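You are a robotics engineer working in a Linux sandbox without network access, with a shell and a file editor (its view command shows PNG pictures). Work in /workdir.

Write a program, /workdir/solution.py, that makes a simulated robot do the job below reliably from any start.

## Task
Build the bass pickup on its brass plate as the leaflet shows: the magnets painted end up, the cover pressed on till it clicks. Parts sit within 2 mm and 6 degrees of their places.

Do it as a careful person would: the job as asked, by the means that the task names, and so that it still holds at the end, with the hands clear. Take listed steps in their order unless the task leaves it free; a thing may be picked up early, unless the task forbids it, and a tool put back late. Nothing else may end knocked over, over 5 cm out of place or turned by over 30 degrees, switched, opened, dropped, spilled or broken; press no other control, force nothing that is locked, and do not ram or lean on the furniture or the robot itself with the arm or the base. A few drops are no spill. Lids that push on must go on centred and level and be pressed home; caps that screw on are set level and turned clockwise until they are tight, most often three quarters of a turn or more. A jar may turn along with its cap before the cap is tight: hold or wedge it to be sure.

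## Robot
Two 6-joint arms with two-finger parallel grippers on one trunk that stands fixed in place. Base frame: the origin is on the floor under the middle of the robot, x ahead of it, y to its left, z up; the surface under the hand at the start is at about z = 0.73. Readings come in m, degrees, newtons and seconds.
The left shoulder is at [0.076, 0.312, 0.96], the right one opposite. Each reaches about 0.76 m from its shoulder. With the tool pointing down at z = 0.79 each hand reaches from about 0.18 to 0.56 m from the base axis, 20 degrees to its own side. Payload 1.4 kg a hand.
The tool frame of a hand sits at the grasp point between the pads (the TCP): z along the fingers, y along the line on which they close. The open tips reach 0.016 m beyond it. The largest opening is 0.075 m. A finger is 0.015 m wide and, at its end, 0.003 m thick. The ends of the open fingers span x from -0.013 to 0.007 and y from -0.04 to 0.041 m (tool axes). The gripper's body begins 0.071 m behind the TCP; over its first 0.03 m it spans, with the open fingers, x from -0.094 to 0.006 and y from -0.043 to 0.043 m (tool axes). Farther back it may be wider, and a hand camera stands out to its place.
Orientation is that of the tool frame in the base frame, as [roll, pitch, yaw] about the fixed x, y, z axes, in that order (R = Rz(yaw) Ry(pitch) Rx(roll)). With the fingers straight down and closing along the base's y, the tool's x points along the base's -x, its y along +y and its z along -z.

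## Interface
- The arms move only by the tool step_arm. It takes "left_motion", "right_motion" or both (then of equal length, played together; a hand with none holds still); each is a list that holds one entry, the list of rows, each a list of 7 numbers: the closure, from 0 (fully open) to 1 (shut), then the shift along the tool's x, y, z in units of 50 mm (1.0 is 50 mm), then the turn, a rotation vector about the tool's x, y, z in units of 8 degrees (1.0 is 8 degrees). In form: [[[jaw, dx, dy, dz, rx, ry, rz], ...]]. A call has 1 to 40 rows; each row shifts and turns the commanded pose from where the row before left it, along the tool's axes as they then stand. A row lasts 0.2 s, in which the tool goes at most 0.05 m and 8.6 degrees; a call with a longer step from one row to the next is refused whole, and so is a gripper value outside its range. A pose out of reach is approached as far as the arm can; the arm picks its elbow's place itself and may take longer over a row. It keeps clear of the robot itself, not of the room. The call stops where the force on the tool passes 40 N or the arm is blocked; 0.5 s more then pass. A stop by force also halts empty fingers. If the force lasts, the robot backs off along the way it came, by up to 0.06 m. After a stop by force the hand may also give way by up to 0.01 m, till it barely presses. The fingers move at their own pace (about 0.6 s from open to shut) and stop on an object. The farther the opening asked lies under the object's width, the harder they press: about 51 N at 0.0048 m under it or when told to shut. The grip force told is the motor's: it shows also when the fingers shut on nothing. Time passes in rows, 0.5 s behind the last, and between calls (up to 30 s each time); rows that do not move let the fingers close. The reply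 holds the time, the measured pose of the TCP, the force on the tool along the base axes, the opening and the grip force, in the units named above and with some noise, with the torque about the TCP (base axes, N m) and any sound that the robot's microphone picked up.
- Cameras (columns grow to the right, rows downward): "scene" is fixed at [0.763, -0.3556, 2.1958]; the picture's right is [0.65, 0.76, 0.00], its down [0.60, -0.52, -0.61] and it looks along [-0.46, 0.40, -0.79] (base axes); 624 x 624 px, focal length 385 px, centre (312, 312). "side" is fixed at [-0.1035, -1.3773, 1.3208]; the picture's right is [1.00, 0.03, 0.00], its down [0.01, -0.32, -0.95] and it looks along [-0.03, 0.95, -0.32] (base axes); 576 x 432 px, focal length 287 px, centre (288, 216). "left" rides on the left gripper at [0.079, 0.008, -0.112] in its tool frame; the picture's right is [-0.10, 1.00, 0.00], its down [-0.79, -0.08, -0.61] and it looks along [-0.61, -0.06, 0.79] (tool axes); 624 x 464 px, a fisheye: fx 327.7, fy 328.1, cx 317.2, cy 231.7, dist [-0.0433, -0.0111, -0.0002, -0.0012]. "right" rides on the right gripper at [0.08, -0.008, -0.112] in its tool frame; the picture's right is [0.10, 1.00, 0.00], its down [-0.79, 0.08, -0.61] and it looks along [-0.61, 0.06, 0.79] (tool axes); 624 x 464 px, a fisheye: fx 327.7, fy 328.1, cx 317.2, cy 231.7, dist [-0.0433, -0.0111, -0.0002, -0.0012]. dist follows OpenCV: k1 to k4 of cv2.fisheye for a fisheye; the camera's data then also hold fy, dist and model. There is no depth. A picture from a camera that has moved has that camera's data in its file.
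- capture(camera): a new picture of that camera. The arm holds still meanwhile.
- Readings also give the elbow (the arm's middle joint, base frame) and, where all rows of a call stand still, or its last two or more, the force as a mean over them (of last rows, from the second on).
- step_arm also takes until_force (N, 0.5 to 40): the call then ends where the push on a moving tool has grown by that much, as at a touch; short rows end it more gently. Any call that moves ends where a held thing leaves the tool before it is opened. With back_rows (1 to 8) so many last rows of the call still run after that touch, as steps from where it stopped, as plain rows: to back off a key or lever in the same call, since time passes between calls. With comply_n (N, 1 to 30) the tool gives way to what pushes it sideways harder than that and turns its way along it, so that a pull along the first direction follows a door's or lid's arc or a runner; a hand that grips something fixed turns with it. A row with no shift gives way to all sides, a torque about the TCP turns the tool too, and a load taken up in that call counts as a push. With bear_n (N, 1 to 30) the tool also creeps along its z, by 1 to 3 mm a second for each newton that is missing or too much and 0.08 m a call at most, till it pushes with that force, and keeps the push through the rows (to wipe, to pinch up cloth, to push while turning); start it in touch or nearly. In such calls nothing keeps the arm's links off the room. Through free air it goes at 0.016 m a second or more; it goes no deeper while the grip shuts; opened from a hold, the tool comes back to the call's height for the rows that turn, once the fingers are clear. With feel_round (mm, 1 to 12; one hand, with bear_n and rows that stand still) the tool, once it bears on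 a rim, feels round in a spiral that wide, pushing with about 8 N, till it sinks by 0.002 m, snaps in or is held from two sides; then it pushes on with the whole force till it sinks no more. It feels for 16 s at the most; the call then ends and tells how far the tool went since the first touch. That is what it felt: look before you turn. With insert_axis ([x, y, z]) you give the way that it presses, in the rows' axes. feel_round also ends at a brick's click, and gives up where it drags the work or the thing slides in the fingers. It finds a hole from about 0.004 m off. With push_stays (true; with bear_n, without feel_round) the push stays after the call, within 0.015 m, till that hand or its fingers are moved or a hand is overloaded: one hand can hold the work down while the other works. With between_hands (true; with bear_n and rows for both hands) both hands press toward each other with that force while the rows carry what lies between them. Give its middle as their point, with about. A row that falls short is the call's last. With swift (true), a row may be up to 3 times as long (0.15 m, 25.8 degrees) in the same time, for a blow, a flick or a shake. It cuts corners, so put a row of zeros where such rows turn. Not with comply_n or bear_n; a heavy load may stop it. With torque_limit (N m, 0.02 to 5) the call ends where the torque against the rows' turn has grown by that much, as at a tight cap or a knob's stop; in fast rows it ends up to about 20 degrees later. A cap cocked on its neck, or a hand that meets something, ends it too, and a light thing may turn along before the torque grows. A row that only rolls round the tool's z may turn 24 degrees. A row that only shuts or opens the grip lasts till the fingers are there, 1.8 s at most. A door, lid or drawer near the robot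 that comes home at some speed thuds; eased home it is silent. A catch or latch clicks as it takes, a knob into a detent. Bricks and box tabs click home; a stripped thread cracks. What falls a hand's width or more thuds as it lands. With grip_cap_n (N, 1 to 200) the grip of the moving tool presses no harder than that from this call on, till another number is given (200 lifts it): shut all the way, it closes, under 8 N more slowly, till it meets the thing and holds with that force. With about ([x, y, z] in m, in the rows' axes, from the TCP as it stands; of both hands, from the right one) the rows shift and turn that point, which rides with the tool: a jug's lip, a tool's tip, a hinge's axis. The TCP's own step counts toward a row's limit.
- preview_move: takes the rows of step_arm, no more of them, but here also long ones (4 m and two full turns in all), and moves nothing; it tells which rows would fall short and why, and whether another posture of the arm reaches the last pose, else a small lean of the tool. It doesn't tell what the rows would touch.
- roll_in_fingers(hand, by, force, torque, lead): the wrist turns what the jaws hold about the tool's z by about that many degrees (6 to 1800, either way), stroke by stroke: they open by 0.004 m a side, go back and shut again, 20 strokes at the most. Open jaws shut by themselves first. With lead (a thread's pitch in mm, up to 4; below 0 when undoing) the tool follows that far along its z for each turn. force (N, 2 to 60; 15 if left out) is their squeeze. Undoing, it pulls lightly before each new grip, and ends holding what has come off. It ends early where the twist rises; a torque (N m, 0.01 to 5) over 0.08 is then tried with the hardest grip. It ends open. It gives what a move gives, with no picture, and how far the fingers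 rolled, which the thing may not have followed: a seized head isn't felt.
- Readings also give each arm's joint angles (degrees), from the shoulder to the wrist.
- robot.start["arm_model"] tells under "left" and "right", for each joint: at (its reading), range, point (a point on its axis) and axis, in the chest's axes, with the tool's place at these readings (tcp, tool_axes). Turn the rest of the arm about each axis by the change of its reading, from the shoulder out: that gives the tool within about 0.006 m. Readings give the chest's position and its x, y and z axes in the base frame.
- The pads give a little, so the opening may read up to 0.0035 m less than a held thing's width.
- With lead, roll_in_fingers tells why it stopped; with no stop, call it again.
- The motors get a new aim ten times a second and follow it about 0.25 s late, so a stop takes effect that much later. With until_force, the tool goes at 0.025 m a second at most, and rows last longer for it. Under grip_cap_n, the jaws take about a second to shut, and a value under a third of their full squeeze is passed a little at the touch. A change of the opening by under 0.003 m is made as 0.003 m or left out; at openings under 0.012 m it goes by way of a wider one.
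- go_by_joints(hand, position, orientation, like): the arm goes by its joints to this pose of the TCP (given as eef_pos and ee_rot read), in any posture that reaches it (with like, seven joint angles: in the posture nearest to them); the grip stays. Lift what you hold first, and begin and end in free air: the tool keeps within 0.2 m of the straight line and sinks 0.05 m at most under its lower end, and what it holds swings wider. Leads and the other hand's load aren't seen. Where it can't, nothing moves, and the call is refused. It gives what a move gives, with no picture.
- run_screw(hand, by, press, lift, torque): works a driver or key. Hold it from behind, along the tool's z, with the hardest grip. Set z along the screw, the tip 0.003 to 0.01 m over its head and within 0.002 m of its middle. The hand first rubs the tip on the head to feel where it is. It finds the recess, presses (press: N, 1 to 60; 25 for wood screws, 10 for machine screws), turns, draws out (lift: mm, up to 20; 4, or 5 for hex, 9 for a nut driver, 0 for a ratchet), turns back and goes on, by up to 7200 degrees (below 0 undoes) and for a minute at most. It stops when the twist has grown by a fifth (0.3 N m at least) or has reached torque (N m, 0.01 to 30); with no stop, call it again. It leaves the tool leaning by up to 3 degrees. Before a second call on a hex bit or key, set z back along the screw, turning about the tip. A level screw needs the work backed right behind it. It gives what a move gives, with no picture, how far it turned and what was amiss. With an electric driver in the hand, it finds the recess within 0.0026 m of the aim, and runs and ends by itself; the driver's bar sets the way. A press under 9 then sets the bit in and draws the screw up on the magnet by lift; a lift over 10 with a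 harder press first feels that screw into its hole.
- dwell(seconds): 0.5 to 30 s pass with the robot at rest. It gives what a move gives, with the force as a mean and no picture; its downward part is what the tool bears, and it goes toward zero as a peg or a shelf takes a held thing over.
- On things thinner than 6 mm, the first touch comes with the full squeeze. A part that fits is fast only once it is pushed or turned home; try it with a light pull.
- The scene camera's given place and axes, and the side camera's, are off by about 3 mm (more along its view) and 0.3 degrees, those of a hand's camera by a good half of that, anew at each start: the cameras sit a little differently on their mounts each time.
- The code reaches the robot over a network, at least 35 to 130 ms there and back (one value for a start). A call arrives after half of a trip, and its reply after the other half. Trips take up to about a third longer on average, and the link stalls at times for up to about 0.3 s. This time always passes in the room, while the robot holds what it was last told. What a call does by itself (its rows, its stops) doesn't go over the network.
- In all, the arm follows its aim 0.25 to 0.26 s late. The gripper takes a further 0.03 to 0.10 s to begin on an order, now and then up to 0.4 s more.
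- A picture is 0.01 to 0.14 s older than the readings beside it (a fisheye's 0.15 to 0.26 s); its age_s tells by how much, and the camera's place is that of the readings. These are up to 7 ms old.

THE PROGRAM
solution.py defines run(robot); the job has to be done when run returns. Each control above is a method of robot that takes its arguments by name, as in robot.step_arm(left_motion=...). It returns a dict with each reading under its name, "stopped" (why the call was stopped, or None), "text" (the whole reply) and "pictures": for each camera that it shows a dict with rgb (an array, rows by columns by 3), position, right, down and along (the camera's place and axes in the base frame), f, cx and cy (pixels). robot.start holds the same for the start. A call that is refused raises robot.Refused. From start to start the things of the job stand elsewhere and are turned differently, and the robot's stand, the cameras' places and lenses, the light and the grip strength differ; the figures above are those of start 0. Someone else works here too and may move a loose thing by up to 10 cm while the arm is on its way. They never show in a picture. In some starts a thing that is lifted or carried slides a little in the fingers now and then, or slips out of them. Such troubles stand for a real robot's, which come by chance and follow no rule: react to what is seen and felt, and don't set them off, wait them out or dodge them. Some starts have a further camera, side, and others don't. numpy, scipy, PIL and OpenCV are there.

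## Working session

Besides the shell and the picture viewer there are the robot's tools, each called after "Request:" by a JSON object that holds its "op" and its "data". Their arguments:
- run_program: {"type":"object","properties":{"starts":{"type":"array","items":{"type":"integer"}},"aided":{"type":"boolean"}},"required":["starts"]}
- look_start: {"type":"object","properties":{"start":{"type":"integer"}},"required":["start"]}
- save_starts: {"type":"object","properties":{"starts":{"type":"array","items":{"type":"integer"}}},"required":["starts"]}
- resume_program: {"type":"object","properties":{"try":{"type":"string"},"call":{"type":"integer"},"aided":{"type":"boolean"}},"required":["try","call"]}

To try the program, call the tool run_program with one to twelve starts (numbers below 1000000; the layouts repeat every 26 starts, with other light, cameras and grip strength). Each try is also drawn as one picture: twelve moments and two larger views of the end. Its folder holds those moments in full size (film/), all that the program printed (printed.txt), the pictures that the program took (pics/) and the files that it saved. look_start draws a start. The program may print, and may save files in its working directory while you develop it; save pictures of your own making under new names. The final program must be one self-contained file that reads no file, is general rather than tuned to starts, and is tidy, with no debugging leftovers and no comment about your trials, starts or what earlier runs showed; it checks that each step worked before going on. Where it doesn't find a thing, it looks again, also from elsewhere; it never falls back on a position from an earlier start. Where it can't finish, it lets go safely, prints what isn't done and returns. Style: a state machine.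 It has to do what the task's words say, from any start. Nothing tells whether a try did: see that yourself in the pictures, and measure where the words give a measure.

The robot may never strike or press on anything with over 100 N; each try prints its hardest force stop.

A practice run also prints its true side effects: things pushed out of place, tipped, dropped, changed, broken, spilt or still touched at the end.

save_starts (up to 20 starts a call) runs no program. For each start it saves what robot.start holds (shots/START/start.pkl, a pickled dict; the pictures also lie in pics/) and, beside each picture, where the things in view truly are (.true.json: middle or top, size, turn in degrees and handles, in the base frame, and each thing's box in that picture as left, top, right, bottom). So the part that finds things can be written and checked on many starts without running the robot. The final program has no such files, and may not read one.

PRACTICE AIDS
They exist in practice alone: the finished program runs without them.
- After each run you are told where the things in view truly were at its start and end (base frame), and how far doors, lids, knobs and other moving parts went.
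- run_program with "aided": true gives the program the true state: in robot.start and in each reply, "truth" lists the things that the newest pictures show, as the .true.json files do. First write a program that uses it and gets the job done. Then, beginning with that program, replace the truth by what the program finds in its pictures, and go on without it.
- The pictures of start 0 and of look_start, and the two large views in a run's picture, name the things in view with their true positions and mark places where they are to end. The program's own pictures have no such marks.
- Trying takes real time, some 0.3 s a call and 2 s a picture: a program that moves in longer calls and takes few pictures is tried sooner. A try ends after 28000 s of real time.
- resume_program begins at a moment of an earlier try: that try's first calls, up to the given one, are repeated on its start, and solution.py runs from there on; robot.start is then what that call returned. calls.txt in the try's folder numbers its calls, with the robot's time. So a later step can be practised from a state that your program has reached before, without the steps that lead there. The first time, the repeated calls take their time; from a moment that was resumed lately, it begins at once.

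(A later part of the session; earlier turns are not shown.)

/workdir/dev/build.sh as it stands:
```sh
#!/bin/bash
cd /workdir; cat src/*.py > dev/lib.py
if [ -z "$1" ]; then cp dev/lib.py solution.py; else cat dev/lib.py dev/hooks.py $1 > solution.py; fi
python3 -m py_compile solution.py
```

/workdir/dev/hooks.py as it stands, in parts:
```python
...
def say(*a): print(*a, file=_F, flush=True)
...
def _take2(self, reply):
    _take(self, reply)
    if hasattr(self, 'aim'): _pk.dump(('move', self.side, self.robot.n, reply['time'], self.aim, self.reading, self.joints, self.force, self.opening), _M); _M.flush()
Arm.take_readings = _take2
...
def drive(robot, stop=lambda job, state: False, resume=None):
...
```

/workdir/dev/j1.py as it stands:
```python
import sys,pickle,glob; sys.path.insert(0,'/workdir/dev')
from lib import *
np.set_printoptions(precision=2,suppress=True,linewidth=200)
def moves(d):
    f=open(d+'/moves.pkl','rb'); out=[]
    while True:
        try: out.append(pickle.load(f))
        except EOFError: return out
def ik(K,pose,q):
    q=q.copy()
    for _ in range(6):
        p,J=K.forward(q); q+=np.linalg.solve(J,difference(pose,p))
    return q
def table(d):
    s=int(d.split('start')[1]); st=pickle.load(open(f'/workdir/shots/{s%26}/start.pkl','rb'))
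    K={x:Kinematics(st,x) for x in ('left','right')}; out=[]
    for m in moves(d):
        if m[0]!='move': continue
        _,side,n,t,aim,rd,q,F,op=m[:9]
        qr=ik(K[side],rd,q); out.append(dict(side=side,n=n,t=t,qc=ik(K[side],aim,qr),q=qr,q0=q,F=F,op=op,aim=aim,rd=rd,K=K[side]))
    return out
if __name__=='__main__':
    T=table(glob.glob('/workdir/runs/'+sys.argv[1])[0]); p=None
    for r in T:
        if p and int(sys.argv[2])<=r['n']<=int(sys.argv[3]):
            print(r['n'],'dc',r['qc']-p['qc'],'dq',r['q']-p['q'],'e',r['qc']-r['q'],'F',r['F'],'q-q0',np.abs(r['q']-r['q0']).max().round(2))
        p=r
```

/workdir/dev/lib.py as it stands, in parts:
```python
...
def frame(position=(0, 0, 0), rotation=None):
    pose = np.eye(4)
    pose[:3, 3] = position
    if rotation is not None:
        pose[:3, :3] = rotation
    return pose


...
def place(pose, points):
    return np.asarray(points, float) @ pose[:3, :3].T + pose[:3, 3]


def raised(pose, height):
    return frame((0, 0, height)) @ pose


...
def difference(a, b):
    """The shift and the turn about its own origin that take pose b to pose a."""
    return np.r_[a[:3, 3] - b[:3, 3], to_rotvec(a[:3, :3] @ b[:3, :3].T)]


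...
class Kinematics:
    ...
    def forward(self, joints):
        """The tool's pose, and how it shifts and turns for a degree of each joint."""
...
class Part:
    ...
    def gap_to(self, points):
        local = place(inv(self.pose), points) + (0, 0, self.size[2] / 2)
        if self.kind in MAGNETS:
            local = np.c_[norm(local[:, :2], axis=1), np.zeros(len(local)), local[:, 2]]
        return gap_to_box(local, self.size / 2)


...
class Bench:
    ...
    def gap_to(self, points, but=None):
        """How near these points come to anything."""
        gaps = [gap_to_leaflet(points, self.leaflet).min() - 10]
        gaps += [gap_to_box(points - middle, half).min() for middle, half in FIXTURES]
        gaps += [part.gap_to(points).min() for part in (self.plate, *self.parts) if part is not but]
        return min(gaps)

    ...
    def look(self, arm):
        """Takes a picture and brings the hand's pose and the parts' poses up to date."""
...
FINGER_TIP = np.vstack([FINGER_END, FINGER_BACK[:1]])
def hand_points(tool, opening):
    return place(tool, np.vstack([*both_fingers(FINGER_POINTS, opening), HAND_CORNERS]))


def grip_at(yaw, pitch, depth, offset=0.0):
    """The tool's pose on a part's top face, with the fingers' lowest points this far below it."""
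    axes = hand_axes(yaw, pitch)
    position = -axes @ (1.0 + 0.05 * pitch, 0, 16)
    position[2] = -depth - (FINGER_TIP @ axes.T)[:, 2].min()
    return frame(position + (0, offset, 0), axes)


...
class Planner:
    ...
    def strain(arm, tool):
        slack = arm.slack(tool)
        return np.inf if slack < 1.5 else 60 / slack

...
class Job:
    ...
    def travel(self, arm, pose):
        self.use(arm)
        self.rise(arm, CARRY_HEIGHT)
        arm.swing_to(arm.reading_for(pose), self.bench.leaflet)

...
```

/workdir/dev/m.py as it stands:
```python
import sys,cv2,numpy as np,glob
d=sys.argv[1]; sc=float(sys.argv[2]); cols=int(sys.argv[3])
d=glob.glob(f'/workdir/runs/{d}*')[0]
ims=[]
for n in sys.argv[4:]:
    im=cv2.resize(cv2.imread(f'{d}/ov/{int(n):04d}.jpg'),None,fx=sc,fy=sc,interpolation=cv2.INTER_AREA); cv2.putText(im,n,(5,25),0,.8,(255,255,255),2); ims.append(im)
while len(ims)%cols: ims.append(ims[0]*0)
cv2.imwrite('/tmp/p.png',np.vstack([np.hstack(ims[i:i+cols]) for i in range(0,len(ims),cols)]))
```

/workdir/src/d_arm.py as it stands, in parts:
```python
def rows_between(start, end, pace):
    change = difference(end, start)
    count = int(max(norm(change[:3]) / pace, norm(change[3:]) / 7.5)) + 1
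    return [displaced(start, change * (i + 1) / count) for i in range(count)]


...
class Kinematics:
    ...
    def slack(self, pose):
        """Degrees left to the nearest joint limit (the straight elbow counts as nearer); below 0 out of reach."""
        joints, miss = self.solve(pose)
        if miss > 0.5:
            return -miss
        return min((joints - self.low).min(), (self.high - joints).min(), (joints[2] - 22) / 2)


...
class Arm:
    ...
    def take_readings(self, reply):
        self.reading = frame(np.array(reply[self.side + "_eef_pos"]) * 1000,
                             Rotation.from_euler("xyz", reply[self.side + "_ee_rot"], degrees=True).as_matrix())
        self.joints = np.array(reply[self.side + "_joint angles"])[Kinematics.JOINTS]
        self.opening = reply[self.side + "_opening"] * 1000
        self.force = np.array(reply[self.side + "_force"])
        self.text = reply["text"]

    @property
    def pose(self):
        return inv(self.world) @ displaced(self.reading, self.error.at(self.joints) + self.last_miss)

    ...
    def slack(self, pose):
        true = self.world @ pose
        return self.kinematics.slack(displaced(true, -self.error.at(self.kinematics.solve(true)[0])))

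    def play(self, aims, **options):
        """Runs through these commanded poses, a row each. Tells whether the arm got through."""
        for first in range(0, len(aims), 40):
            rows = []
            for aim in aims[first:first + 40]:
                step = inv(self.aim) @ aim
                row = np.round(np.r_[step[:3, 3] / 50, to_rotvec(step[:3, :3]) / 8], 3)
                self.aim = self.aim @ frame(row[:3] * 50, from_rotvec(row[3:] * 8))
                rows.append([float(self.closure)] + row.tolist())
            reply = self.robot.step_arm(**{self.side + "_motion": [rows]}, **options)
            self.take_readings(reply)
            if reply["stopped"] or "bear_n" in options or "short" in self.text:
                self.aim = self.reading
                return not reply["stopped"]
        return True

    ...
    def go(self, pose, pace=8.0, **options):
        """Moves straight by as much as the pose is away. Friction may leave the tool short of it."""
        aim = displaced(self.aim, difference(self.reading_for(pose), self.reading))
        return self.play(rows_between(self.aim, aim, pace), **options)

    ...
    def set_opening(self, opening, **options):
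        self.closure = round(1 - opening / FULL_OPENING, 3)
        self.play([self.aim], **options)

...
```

```bash
cd /workdir && for s in 9 0 1 4 11 6; do d=runs/012_start$s; echo $s $(ls $d/ck | wc -l) $(stat -c %y $d/ov/* | cut -c12-19 | sort | sed -n '1p;$p') $(stat -c %y $d/film.png | cut -c12-19) $(tail -1 $d/calls.txt) $(ls $d/ov | wc -l); done; stat -c '%y %n' runs/012_start6/ov/* | cut -c12-19,50- | awk 'NR%12==0'; nproc
```

```text
9 82 07:50:53 08:12:12 00:00:00 268 349.8 s step_arm 61
0 18 07:50:59 07:52:28 00:00:00 52 62.2 s capture 9
1 20 07:50:55 07:53:32 00:00:00 65 86.0 s capture 11
4 42 07:51:29 07:59:10 00:00:00 145 243.4 s capture 30
11 153 07:50:57 08:36:32 00:00:00 473 632.3 s step_arm 114
6 170 07:51:31 08:39:23 00:00:00 481 674.8 s step_arm 121
07:54:14t6/ov/0067.jpg
07:57:13t6/ov/0112.jpg
08:01:20t6/ov/0158.jpg
08:05:26t6/ov/0201.jpg
08:08:14t6/ov/0246.jpg
08:13:49t6/ov/0297.jpg
08:20:55t6/ov/0340.jpg
08:25:53t6/ov/0380.jpg
08:31:21t6/ov/0425.jpg
08:38:19t6/ov/0477.jpg
2
```

```bash
cd /workdir && python3 - <<'E'
p='src/d_arm.py'; s=open(p).read()
s=s.replace('''        self.text = reply["text"]
''','''        self.torque = np.array(reply[self.side + "_wrist_torque"])
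        self.text = reply["text"]
''')
s=s.replace('''reply["stopped"] or "bear_n" in options or "short" in self.text''','''reply["stopped"] or "short" in self.text''')
open(p,'w').write(s)
p='dev/hooks.py'; s=open(p).read()
s=s.replace("self.force, self.opening), _M)","self.force, self.opening, self.torque), _M)")
open(p,'w').write(s)
p='dev/j1.py'; s=open(p).read()
s=s.replace("F=F,op=op,","F=F,T=m[9] if len(m)>9 else None,op=op,")
open(p,'w').write(s)
E
grep -h "short" runs/012_start*/log.txt | head -2 | cut -c1-600
cat > dev/r4.py <<'E'
def run(robot):
    job = drive(robot, lambda job, state: state.__name__ != 'find_kit')
    b, P = job.bench, job.planner
    say(_os.getcwd())
    spots = [np.array([x, y, 0.]) for x in (-55, -62) for y in (-45, 0, 45)]
    def best(pitch):
        opts = []
        for a, yaw, s in itertools.product(job.arms, range(-120, 121, 30), spots):
            t = frame(s) @ grip_at(yaw, pitch, 0)
            if b.gap_to(hand_points(raised(t, 12), 0)) > 6: opts.append((P.strain(a, t) + 2 * (a is not job.working), len(opts), a, t))
        return min(opts)
    for pitch in (-36, -24, -12, 0, 15, 28, 42, 5):
        c, _, arm, t = best(pitch)
        if c == np.inf: continue
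        job.travel(arm, raised(t, 30)); arm.set_opening(0, grip_cap_n=10); b.look(arm)
        arm.go(raised(t, 8)); b.look(arm)
        arm.go(raised(t, -5), pace=2); b.look(arm)
        tip = place(arm.pose, FINGER_TIP)
        say('TOUCH', pitch, 'slack %.0f' % arm.slack(t), 'true pitch %.1f' % np.degrees(np.arcsin(-arm.pose[2, 0])), 'low %.2f' % tip[:, 2].min(), 'tcp z %.2f' % arm.pose[2, 3], 'op', arm.opening, 'F', arm.force)
        if pitch == 5:
            base = arm.aim
            for d in ((0, 0, -10), (0, 0, -20), (6, 0, -20), (-6, 0, -20), (0, 6, -20), (0, -6, -20), (0, 0, -30), (0, 0, -45), (0, 0, -20), (0, 0, 0)):
                a = frame(d) @ base; arm.play(rows_between(arm.aim, a, 8) + [a] * 4)
                say('PUSH', d, difference(arm.reading, base), 'F', arm.force, arm.torque)
        arm.go(raised(arm.pose, 30))
E
dev/build.sh dev/r4.py
```

```text
   TEXT 212 None ["left hand out of reach, approached as far as the arm can: row 3 (row 3: the arm can't take that pose from this posture; short by 0.009 m and 0.0 degrees)"]
   TEXT 51 None ['right hand out of reach, approached as far as the arm can: row 5 (row 5: joint 6 at its end (1 is at the shoulder); short by 0.01 m and 0.0 degrees)']
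```

Request:
{"op": "run_program", "data": {"starts": [9,5,6], "aided": true}}

```text
start 9: the program ran to its end; ended at 162 s after 119 calls; force stops 0; side effects: none; picture: runs/013_start9/film.png
truly, at the start (base frame, m): wound coil middle [0.586, -0.285, 0.746], turned -61.0 degrees; wound coil middle [0.51, -0.235, 0.746], turned -95.0 degrees; blue pole magnet middle [0.524, 0.047, 0.748], turned -90.0 degrees; red pole magnet middle [0.524, 0.079, 0.749], turned -90.0 degrees; red pole magnet middle [0.476, 0.015, 0.749], turned -90.0 degrees; blue pole magnet middle [0.476, 0.079, 0.748], turned -90.0 degrees; red pole magnet middle [0.524, -0.017, 0.749], turned -90.0 degrees; red pole magnet middle [0.476, 0.047, 0.749], turned -90.0 degrees; blue pole magnet middle [0.476, -0.017, 0.748], turned -90.0 degrees; black pickup cover middle [0.448, -0.235, 0.747], turned -87.0 degrees; brass pickup plate middle [0.5, -0.1, 0.743], turned -90.0 degrees; pickup kit board middle [0.5, -0.1, 0.738], turned -90.0 degrees; yellow band t-shirt middle [0.605, 0.364, 0.765], its own corners (two of the hem, then the upper outer ends) [[0.6, 0.283, 0.732], [0.582, 0.359, 0.731], [0.703, 0.38, 0.731], [0.532, 0.303, 0.733]], the middle of its top edge [0.658, 0.456, 0.732], 17% lying open
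truly, at the end (base frame, m): wound coil middle [0.586, -0.285, 0.746], turned -60.0 degrees; wound coil middle [0.51, -0.235, 0.746], turned -95.0 degrees; blue pole magnet middle [0.524, 0.047, 0.748], turned -90.0 degrees; red pole magnet middle [0.524, 0.079, 0.749], turned -90.0 degrees; red pole magnet middle [0.476, 0.015, 0.749], turned -90.0 degrees; blue pole magnet middle [0.476, 0.079, 0.748], turned -90.0 degrees; blue pole magnet middle [0.524, 0.015, 0.748], turned -90.0 degrees; red pole magnet middle [0.524, -0.017, 0.749], turned -90.0 degrees; red pole magnet middle [0.476, 0.047, 0.749], turned -90.0 degrees; blue pole magnet middle [0.476, -0.017, 0.748], turned -90.0 degrees; black pickup cover middle [0.448, -0.235, 0.747], turned -87.0 degrees; brass pickup plate middle [0.5, -0.1, 0.743], turned -90.0 degrees; pickup kit board middle [0.5, -0.1, 0.738], turned -90.0 degrees; pickup leaflet middle [0.783, -0.081, 0.863], turned -98.0 degrees; yellow band t-shirt middle [0.605, 0.364, 0.765], its own corners (two of the hem, then the upper outer ends) [[0.6, 0.283, 0.732], [0.582, 0.359, 0.731], [0.703, 0.38, 0.731], [0.532, 0.303, 0.733]], the middle of its top edge [0.658, 0.456, 0.732], 17% lying open; red scrap dish middle [0.505, -0.148, 0.39], turned -90.0 degrees

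start 5: the program ran to its end; ended at 163 s after 118 calls; force stops 0; side effects: none; picture: runs/013_start5/film.png
truly, at the start (base frame, m): wound coil middle [0.592, 0.227, 0.746], turned 174.0 degrees; wound coil middle [0.51, -0.035, 0.746], turned -95.0 degrees; red pole magnet middle [0.524, 0.279, 0.749], turned -90.0 degrees; red pole magnet middle [0.476, 0.215, 0.749], turned -90.0 degrees; blue pole magnet middle [0.476, 0.279, 0.748], turned -90.0 degrees; red pole magnet middle [0.476, 0.247, 0.749], turned -90.0 degrees; black pickup cover middle [0.42, -0.044, 0.747], turned -157.0 degrees; brass pickup plate middle [0.5, 0.1, 0.743], turned -90.0 degrees; pickup kit board middle [0.5, 0.1, 0.738], turned -90.0 degrees
truly, at the end (base frame, m): wound coil middle [0.592, 0.227, 0.746], turned 174.0 degrees; wound coil middle [0.51, -0.035, 0.746], turned -95.0 degrees; blue pole magnet middle [0.524, 0.247, 0.748], turned -90.0 degrees; red pole magnet middle [0.524, 0.279, 0.749], turned -90.0 degrees; red pole magnet middle [0.476, 0.215, 0.749], turned -90.0 degrees; blue pole magnet middle [0.524, 0.215, 0.748], turned -90.0 degrees; red pole magnet middle [0.524, 0.183, 0.749], turned -90.0 degrees; blue pole magnet middle [0.476, 0.183, 0.748], turned -90.0 degrees; black pickup cover middle [0.42, -0.044, 0.747], turned -157.0 degrees; pickup kit board middle [0.5, 0.1, 0.738], turned -90.0 degrees; brass pickup plate middle [0.5, 0.1, 0.743], turned -90.0 degrees; pickup leaflet middle [0.794, 0.086, 0.863], turned -89.0 degrees; orange cloth middle [0.669, -0.314, 0.749], its own corners [[0.575, -0.348, 0.731], [0.646, -0.393, 0.731], [0.696, -0.279, 0.753], [0.62, -0.287, 0.731]], 22% lying open; folded yellow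 band t-shirt middle [0.541, 0.511, 0.554], turned -91.0 degrees; shirt board middle [0.545, 0.51, 0.539], turned -90.0 degrees

start 6: the program ran to its end; ended at 150 s after 118 calls; force stops 0; side effects: none; picture: runs/013_start6/film.png
truly, at the start (base frame, m): wound coil middle [0.627, 0.047, 0.746], turned 138.0 degrees; wound coil middle [0.56, -0.085, 0.746], turned -95.0 degrees; blue pole magnet middle [0.574, 0.197, 0.748], turned -90.0 degrees; red pole magnet middle [0.574, 0.229, 0.749], turned -90.0 degrees; red pole magnet middle [0.526, 0.165, 0.749], turned -90.0 degrees; blue pole magnet middle [0.526, 0.229, 0.748], turned -90.0 degrees; blue pole magnet middle [0.574, 0.165, 0.748], turned -90.0 degrees; red pole magnet middle [0.574, 0.133, 0.749], turned -90.0 degrees; red pole magnet middle [0.526, 0.197, 0.749], turned -90.0 degrees; blue pole magnet middle [0.526, 0.133, 0.748], turned -90.0 degrees; black pickup cover middle [0.445, -0.169, 0.743], turned -75.0 degrees; brass pickup plate middle [0.55, 0.05, 0.743], turned -90.0 degrees; pickup kit board middle [0.55, 0.05, 0.738], turned -90.0 degrees
truly, at the end (base frame, m): wound coil middle [0.627, 0.047, 0.746], turned 138.0 degrees; wound coil middle [0.56, -0.085, 0.746], turned -95.0 degrees; blue pole magnet middle [0.574, 0.197, 0.748], turned -90.0 degrees; red pole magnet middle [0.526, 0.165, 0.749], turned -90.0 degrees; blue pole magnet middle [0.527, 0.229, 0.748], turned -90.0 degrees; blue pole magnet middle [0.574, 0.165, 0.748], turned -90.0 degrees; red pole magnet middle [0.574, 0.133, 0.749], turned -90.0 degrees; red pole magnet middle [0.526, 0.197, 0.749], turned -90.0 degrees; blue pole magnet middle [0.526, 0.133, 0.748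], turned -90.0 degrees; black pickup cover middle [0.445, -0.169, 0.743], turned -75.0 degrees; pickup kit board middle [0.55, 0.05, 0.738], turned -90.0 degrees; brass pickup plate middle [0.55, 0.05, 0.743], turned -90.0 degrees; pickup leaflet middle [0.839, 0.055, 0.863], turned -92.0 degrees; order board middle [0.545, -0.41, 0.539], turned -90.0 degrees
```

```bash
cd /workdir; head -20 runs/013_start9/log.txt | grep -v look | head -3; for s in 9 5 6; do grep -E "TOUCH|TEXT|Error" runs/013_start$s/log.txt | sed 's/  */ /g' | cut -c1-150; done; grep PUSH runs/013_start5/log.txt | sed 's/  */ /g'
cat > dev/j4.py <<'E'
from j1 import *
for s in (9,5,6):
    T=table(f'/workdir/runs/013_start{s}'); T=[r for r in T if r['n']>=106]
    E=np.array([r['qc']-r['q'] for r in T]); tau=[]
    for r in T:
        J=r['K'].forward(r['q'])[1]; tau.append(np.degrees(J[:3]).T@r['F']/1000+J[3:].T@r['T'])
    tau=np.array(tau)
    if s==5:
        for r,e,t in zip(T,E,tau): print(r['n'],'e',e,'tau',t)
    print(s,T[0]['q'],'k Nm/rad',[round(np.polyfit(np.radians(E[:,j]),tau[:,j],1)[0],1) for j in range(6)])
E
cd dev; python3 j4.py | sed 's/  */ /g'
```

```text
STATE 0 t0 find_kit 
/workdir/runs/013_start9
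TOUCH -36 slack 37 true pitch -36.3 low 2.85 tcp z 17.82 op 0.0 F [-0.6 -0.4  2.8]
TOUCH -36 slack 37 true pitch -36.3 low 2.85 tcp z 17.82 op 0.0 F [-0.6 -0.4 2.8]
TOUCH -24 slack 39 true pitch -24.5 low 2.28 tcp z 18.29 op 0.0 F [-1.3 0.2 4.9]
TOUCH -12 slack 37 true pitch -12.4 low 1.35 tcp z 17.73 op 0.0 F [-1.4 -0.2 3.6]
TOUCH 0 slack 39 true pitch 0.1 low 0.62 tcp z 16.63 op 0.0 F [-0.7 -0.2 1.9]
TOUCH 15 slack 44 true pitch 15.1 low 0.89 tcp z 17.90 op 0.0 F [-0.7 -0.3 3.4]
TOUCH 28 slack 51 true pitch 28.3 low 0.77 tcp z 17.70 op 0.0 F [-1.4 -0.4 5.8]
TOUCH 42 slack 51 true pitch 42.7 low 0.38 tcp z 16.21 op 0.0 F [-2.7 -0.4 4.3]
TOUCH 5 slack 39 true pitch 4.8 low 0.75 tcp z 17.20 op 0.0 F [0.2 0.1 4.2]
TOUCH -36 slack 33 true pitch -36.6 low 2.84 tcp z 17.77 op 0.2 F [-0.2 -1.3 4.2]
TOUCH -24 slack 35 true pitch -23.9 low 2.29 tcp z 18.33 op 0.3 F [-4.9 2.4 5. ]
TOUCH -12 slack 31 true pitch -12.1 low 1.59 tcp z 17.97 op 0.3 F [-0.6 0.9 3.4]
TOUCH 0 slack 33 true pitch -0.1 low 0.72 tcp z 16.72 op 0.3 F [-0.2 0.5 3.9]
TOUCH 15 slack 38 true pitch 15.2 low 0.74 tcp z 17.75 op 0.3 F [-1.4 0.3 4. ]
TOUCH 28 slack 47 true pitch 28.6 low 0.74 tcp z 17.66 op 0.3 F [-2.2 0.3 4.4]
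TOUCH 42 slack 51 true pitch 42.8 low 0.79 tcp z 16.61 op 0.3 F [-1. 0.2 4.1]
TOUCH 5 slack 34 true pitch 5.1 low 0.85 tcp z 17.32 op 0.3 F [-2.8 0.6 3. ]
TOUCH -36 slack 21 true pitch -36.1 low 2.93 tcp z 17.92 op 0.0 F [-2. 1. 1.5]
TOUCH -24 slack 24 true pitch -24.0 low 2.49 tcp z 18.52 op 0.0 F [-1.4 0.7 3.9]
TOUCH -12 slack 26 true pitch -12.0 low 1.76 tcp z 18.14 op 0.0 F [-0.6 0.7 3.8]
TOUCH 0 slack 26 true pitch 0.1 low 1.01 tcp z 17.02 op 0.0 F [-0.1 -1.8 2.9]
TOUCH 15 slack 31 true pitch 15.6 low 0.86 tcp z 17.88 op 0.0 F [-0.6 0.3 3.8]
TOUCH 28 slack 41 true pitch 28.6 low 0.92 tcp z 17.84 op 0.0 F [-0.6 -0.3 2.3]
TOUCH 42 slack 49 true pitch 43.2 low 0.42 tcp z 16.19 op 0.0 F [-1.4 -0.4 2.5]
TOUCH 5 slack 26 true pitch 5.0 low 0.96 tcp z 17.42 op 0.0 F [-1.3 0.7 2.1]
PUSH (0, 0, -10) [ 3.13 -0.18 7.23 -0.32 -0.1 -0. ] F [-4. 2.1 8.2] [ 0. -0.05 0.01]
PUSH (0, 0, -20) [ 3.13 -0.38 7.03 -0.49 0. -0.2 ] F [-4.5 2.3 12.6] [-0.02 -0.01 0.02]
PUSH (6, 0, -20) [ 4.03 0.12 7.13 -0.37 1.34 -0.62] F [-2.5 1.7 11.5] [0. 0.01 0.01]
PUSH (-6, 0, -20) [ 2.93 -0.38 6.63 -0.99 -0.62 -0.36] F [-0.4 2.8 13.4] [-0.06 0.02 -0.03]
PUSH (0, 6, -20) [ 4.03 1.12 6.83 -1.04 -0.13 -0.53] F [-3.3 2.1 12. ] [-0.04 0.01 0. ]
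PUSH (0, -6, -20) [ 3.33 -0.78 7.03 -0.4 0.53 -0.17] F [-3.1 3.9 13.5] [-0.06 0.02 -0.04]
PUSH (0, 0, -30) [ 3.53 -0.38 6.73 -0.54 0.5 -0.47] F [-2.2 1.9 17.1] [-0.01 0.01 -0.02]
PUSH (0, 0, -45) [ 3.63 -0.38 5.93 -0.96 0.77 -0.68] F [-5. 4.2 24.5] [-0.04 0. 0.02]
PUSH (0, 0, -20) [ 3.73 -0.28 7.03 -1.01 0.68 -0.68] F [ 0.5 1.3 12.8] [-0.07 0.07 -0.04]
PUSH (0, 0, 0) [ 3.83 -0.28 7.53 -1.01 0.68 -0.38] F [ 2.7 -0.1 5.5] [-0.04 0.07 -0.03]
9 [ 26.61 41.94 99.03 31.09 83.7 -61.24] k Nm/rad [np.float64(-65.7), np.float64(-68.2), np.float64(-94.5), np.float64(-13.1), np.float64(-4.1), np.float64(-8.5)]
106 e [ 0.17 0.58 0.97 -1.32 0.17 0.18] tau [ 0.22 -0.6 0.49 0.72 -0.19 -0.14]
108 e [ 0.22 1.84 1.18 -2.8 0.26 0.24] tau [-0.19 -2.3 0.09 1.18 -0.09 -0.2 ]
109 e [ 0.27 3.09 1.43 -4.33 0.45 0.49] tau [-0.2 -3.86 -0.51 1.42 -0.25 -0.23]
110 e [ 0.21 2.84 1.69 -5.61 0.73 0.86] tau [-0.27 -3.85 -1.05 0.98 -0.2 -0.16]
111 e [ 0.63 2.7 2.21 -3.92 0.72 1.01] tau [-0.97 -4.92 -2.1 0.5 -0.03 -0.13]
112 e [-0.1 2.85 1.83 -4.22 0.94 0.46] tau [-0.29 -3.86 -0.85 1.12 -0.23 -0.2 ]
113 e [ 1.02 2.94 1.63 -4.85 0.5 1.21] tau [-0.96 -4.37 -0.97 1.28 0.01 -0.28]
114 e [ 0.35 3.98 2.31 -6.53 0.63 0.85] tau [-0.36 -6.06 -2.22 0.99 -0.33 -0.19]
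115 e [ 0.54 5.91 2.41 -8.66 1.1 1.26] tau [-0.84 -8.24 -2.33 1.95 -0.37 -0.33]
116 e [ 0.57 2.51 2.41 -5.15 1.13 1.29] tau [-0.53 -4.93 -2.41 0.28 -0.25 -0.09]
117 e [ 0.58 -0.1 2.07 -2.23 1.14 1.01] tau [-0.35 -2.61 -1.98 -0.47 -0.11 0.05]
118 e [ 0.26 -0.87 0.41 -0.19 0.54 0.46] tau [ 0. 0.32 -0.03 -0.2 -0.01 0.01]
5 [18.13 47.66 90.13 43.93 94.93 76.81] k Nm/rad [np.float64(-55.0), np.float64(-67.4), np.float64(-87.6), np.float64(-11.8), np.float64(-7.7), np.float64(-1.7)]
6 [ 29.62 55.09 74.44 47.47 83.86 -88.85] k Nm/rad [np.float64(-82.7), np.float64(-72.4), np.float64(-99.0), np.float64(-6.2), np.float64(-5.2), np.float64(0.1)]
```

```bash
cd /workdir && grep -E "TEXT (363|366)" runs/012_start6/log.txt | cut -c1-900; cd dev; python3 - <<'E'
from j1 import *
T=table('/workdir/runs/012_start6')
for r in T:
    if 348<=r['n']<=368: print(r['n'],r['side'][0],'q',r['q0'],'qc',r['qc'],'d',difference(r['aim'],r['rd']))
print(r['K'].low,r['K'].high)
E
cd ..; python3 dev/m.py 012_start4 0.5 3 48 55 65 75 102 134
```

```text
   TEXT 363 None ["left hand out of reach, approached as far as the arm can: row 23 (row 23: the arm can't take that pose from this posture; short by 0.004 m and 3.0 degrees)"]
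   TEXT 366 None ["left hand out of reach, approached as far as the arm can: row 2 (row 2: the arm can't take that pose from this posture; short by 0.008 m and 4.0 degrees)"]
348 l q [ 6.9 58.4 66.9 57.5 69.4 89.5] qc [ 6.31 56.48 65.15 56.76 65.04 87.91] d [16.14 -7.48 29.96 -4.92 -4.48 -0.82]
349 l q [ 6.9 58.2 67.  57.6 69.6 89.5] qc [ 6.31 56.48 65.15 56.76 65.04 87.91] d [16.44 -8.28 29.96 -5.12 -4.46 -0.83]
350 l q [ 6.9 58.2 67.  57.6 69.6 89.5] qc [ 6.31 56.48 65.15 56.76 65.04 87.91] d [16.44 -8.28 29.96 -5.12 -4.46 -0.83]
352 l q [ 6.2 59.7 67.5 50.7 65.3 88.1] qc [ 5.93 58.69 65.37 49.87 60.41 87.03] d [ 14.91 -10.31  27.    -5.24  -3.91  -1.  ]
353 l q [ 6.2 59.7 67.5 50.7 65.3 88.1] qc [ 5.93 58.69 65.37 49.87 60.41 87.03] d [ 14.91 -10.31  27.1   -5.24  -3.91  -1.  ]
355 l q [ 6.3 61.6 68.5 48.  65.  88.1] qc [ 6.15 60.9  65.89 47.45 60.17 87.25] d [ 16.04 -11.06  26.4   -5.2   -3.7   -0.93]
356 l q [ 6.2 61.9 67.9 48.6 64.8 87.9] qc [ 6.15 60.9  65.89 47.45 60.17 87.25] d [ 15.64 -11.96  26.2   -5.04  -3.91  -0.83]
357 l q [ 6.2 61.9 67.9 48.6 64.8 87.9] qc [ 6.15 60.9  65.89 47.45 60.17 87.25] d [ 15.64 -11.96  26.2   -5.04  -3.91  -0.83]
359 l q [ 6.3 61.6 67.6 49.5 64.8 88. ] qc [ 6.15 59.62 65.43 49.18 60.16 87.24] d [ 16.38 -10.73  34.69  -5.1   -4.17  -0.8 ]
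360 l q [ 6.5 59.1 65.6 54.4 64.8 88.2] qc [ 6.13 56.98 63.64 53.63 60.12 87.21] d [15.71 -9.58 35.22 -5.22 -4.7  -0.84]
361 l q [ 6.5 59.1 65.6 54.4 64.8 88.2] qc [ 6.13 56.98 63.64 53.63 60.12 87.21] d [15.71 -9.58 35.42 -5.22 -4.7  -0.84]
363 l q [ 31.1  84.6  16.   80.4  99.5 -41.2] qc [ 41.06  88.81   4.68  79.72 112.85 -97.43] d [ 39.57 -82.63  35.88  17.46  -1.9  -63.15]
364 l q [ 31.1  81.9  17.8  78.5  99.4 -41.5] qc [ 31.13  83.48  18.13  79.26  99.5  -41.18] d [ -8.2    4.5  -14.     1.38   2.23   0.27]
366 l q [ 32.   85.9  15.1  81.4 100.7 -44.7] qc [ 41.68  86.5   16.3   72.07 115.11 -96.34] d [ 40.69 -80.3   14.73  17.2   -1.7  -58.39]
367 l q [ 32.   85.4  14.2  81.  100.7 -44.7] qc [ 32.04  84.7   17.53  80.19 100.65 -44.7 ] d [-5.6   3.5  -7.    0.86  1.53 -0.01]
[-148.  -88.    2.  -88.    2. -118.] [173. 118. 175.  88. 178. 118.]
```

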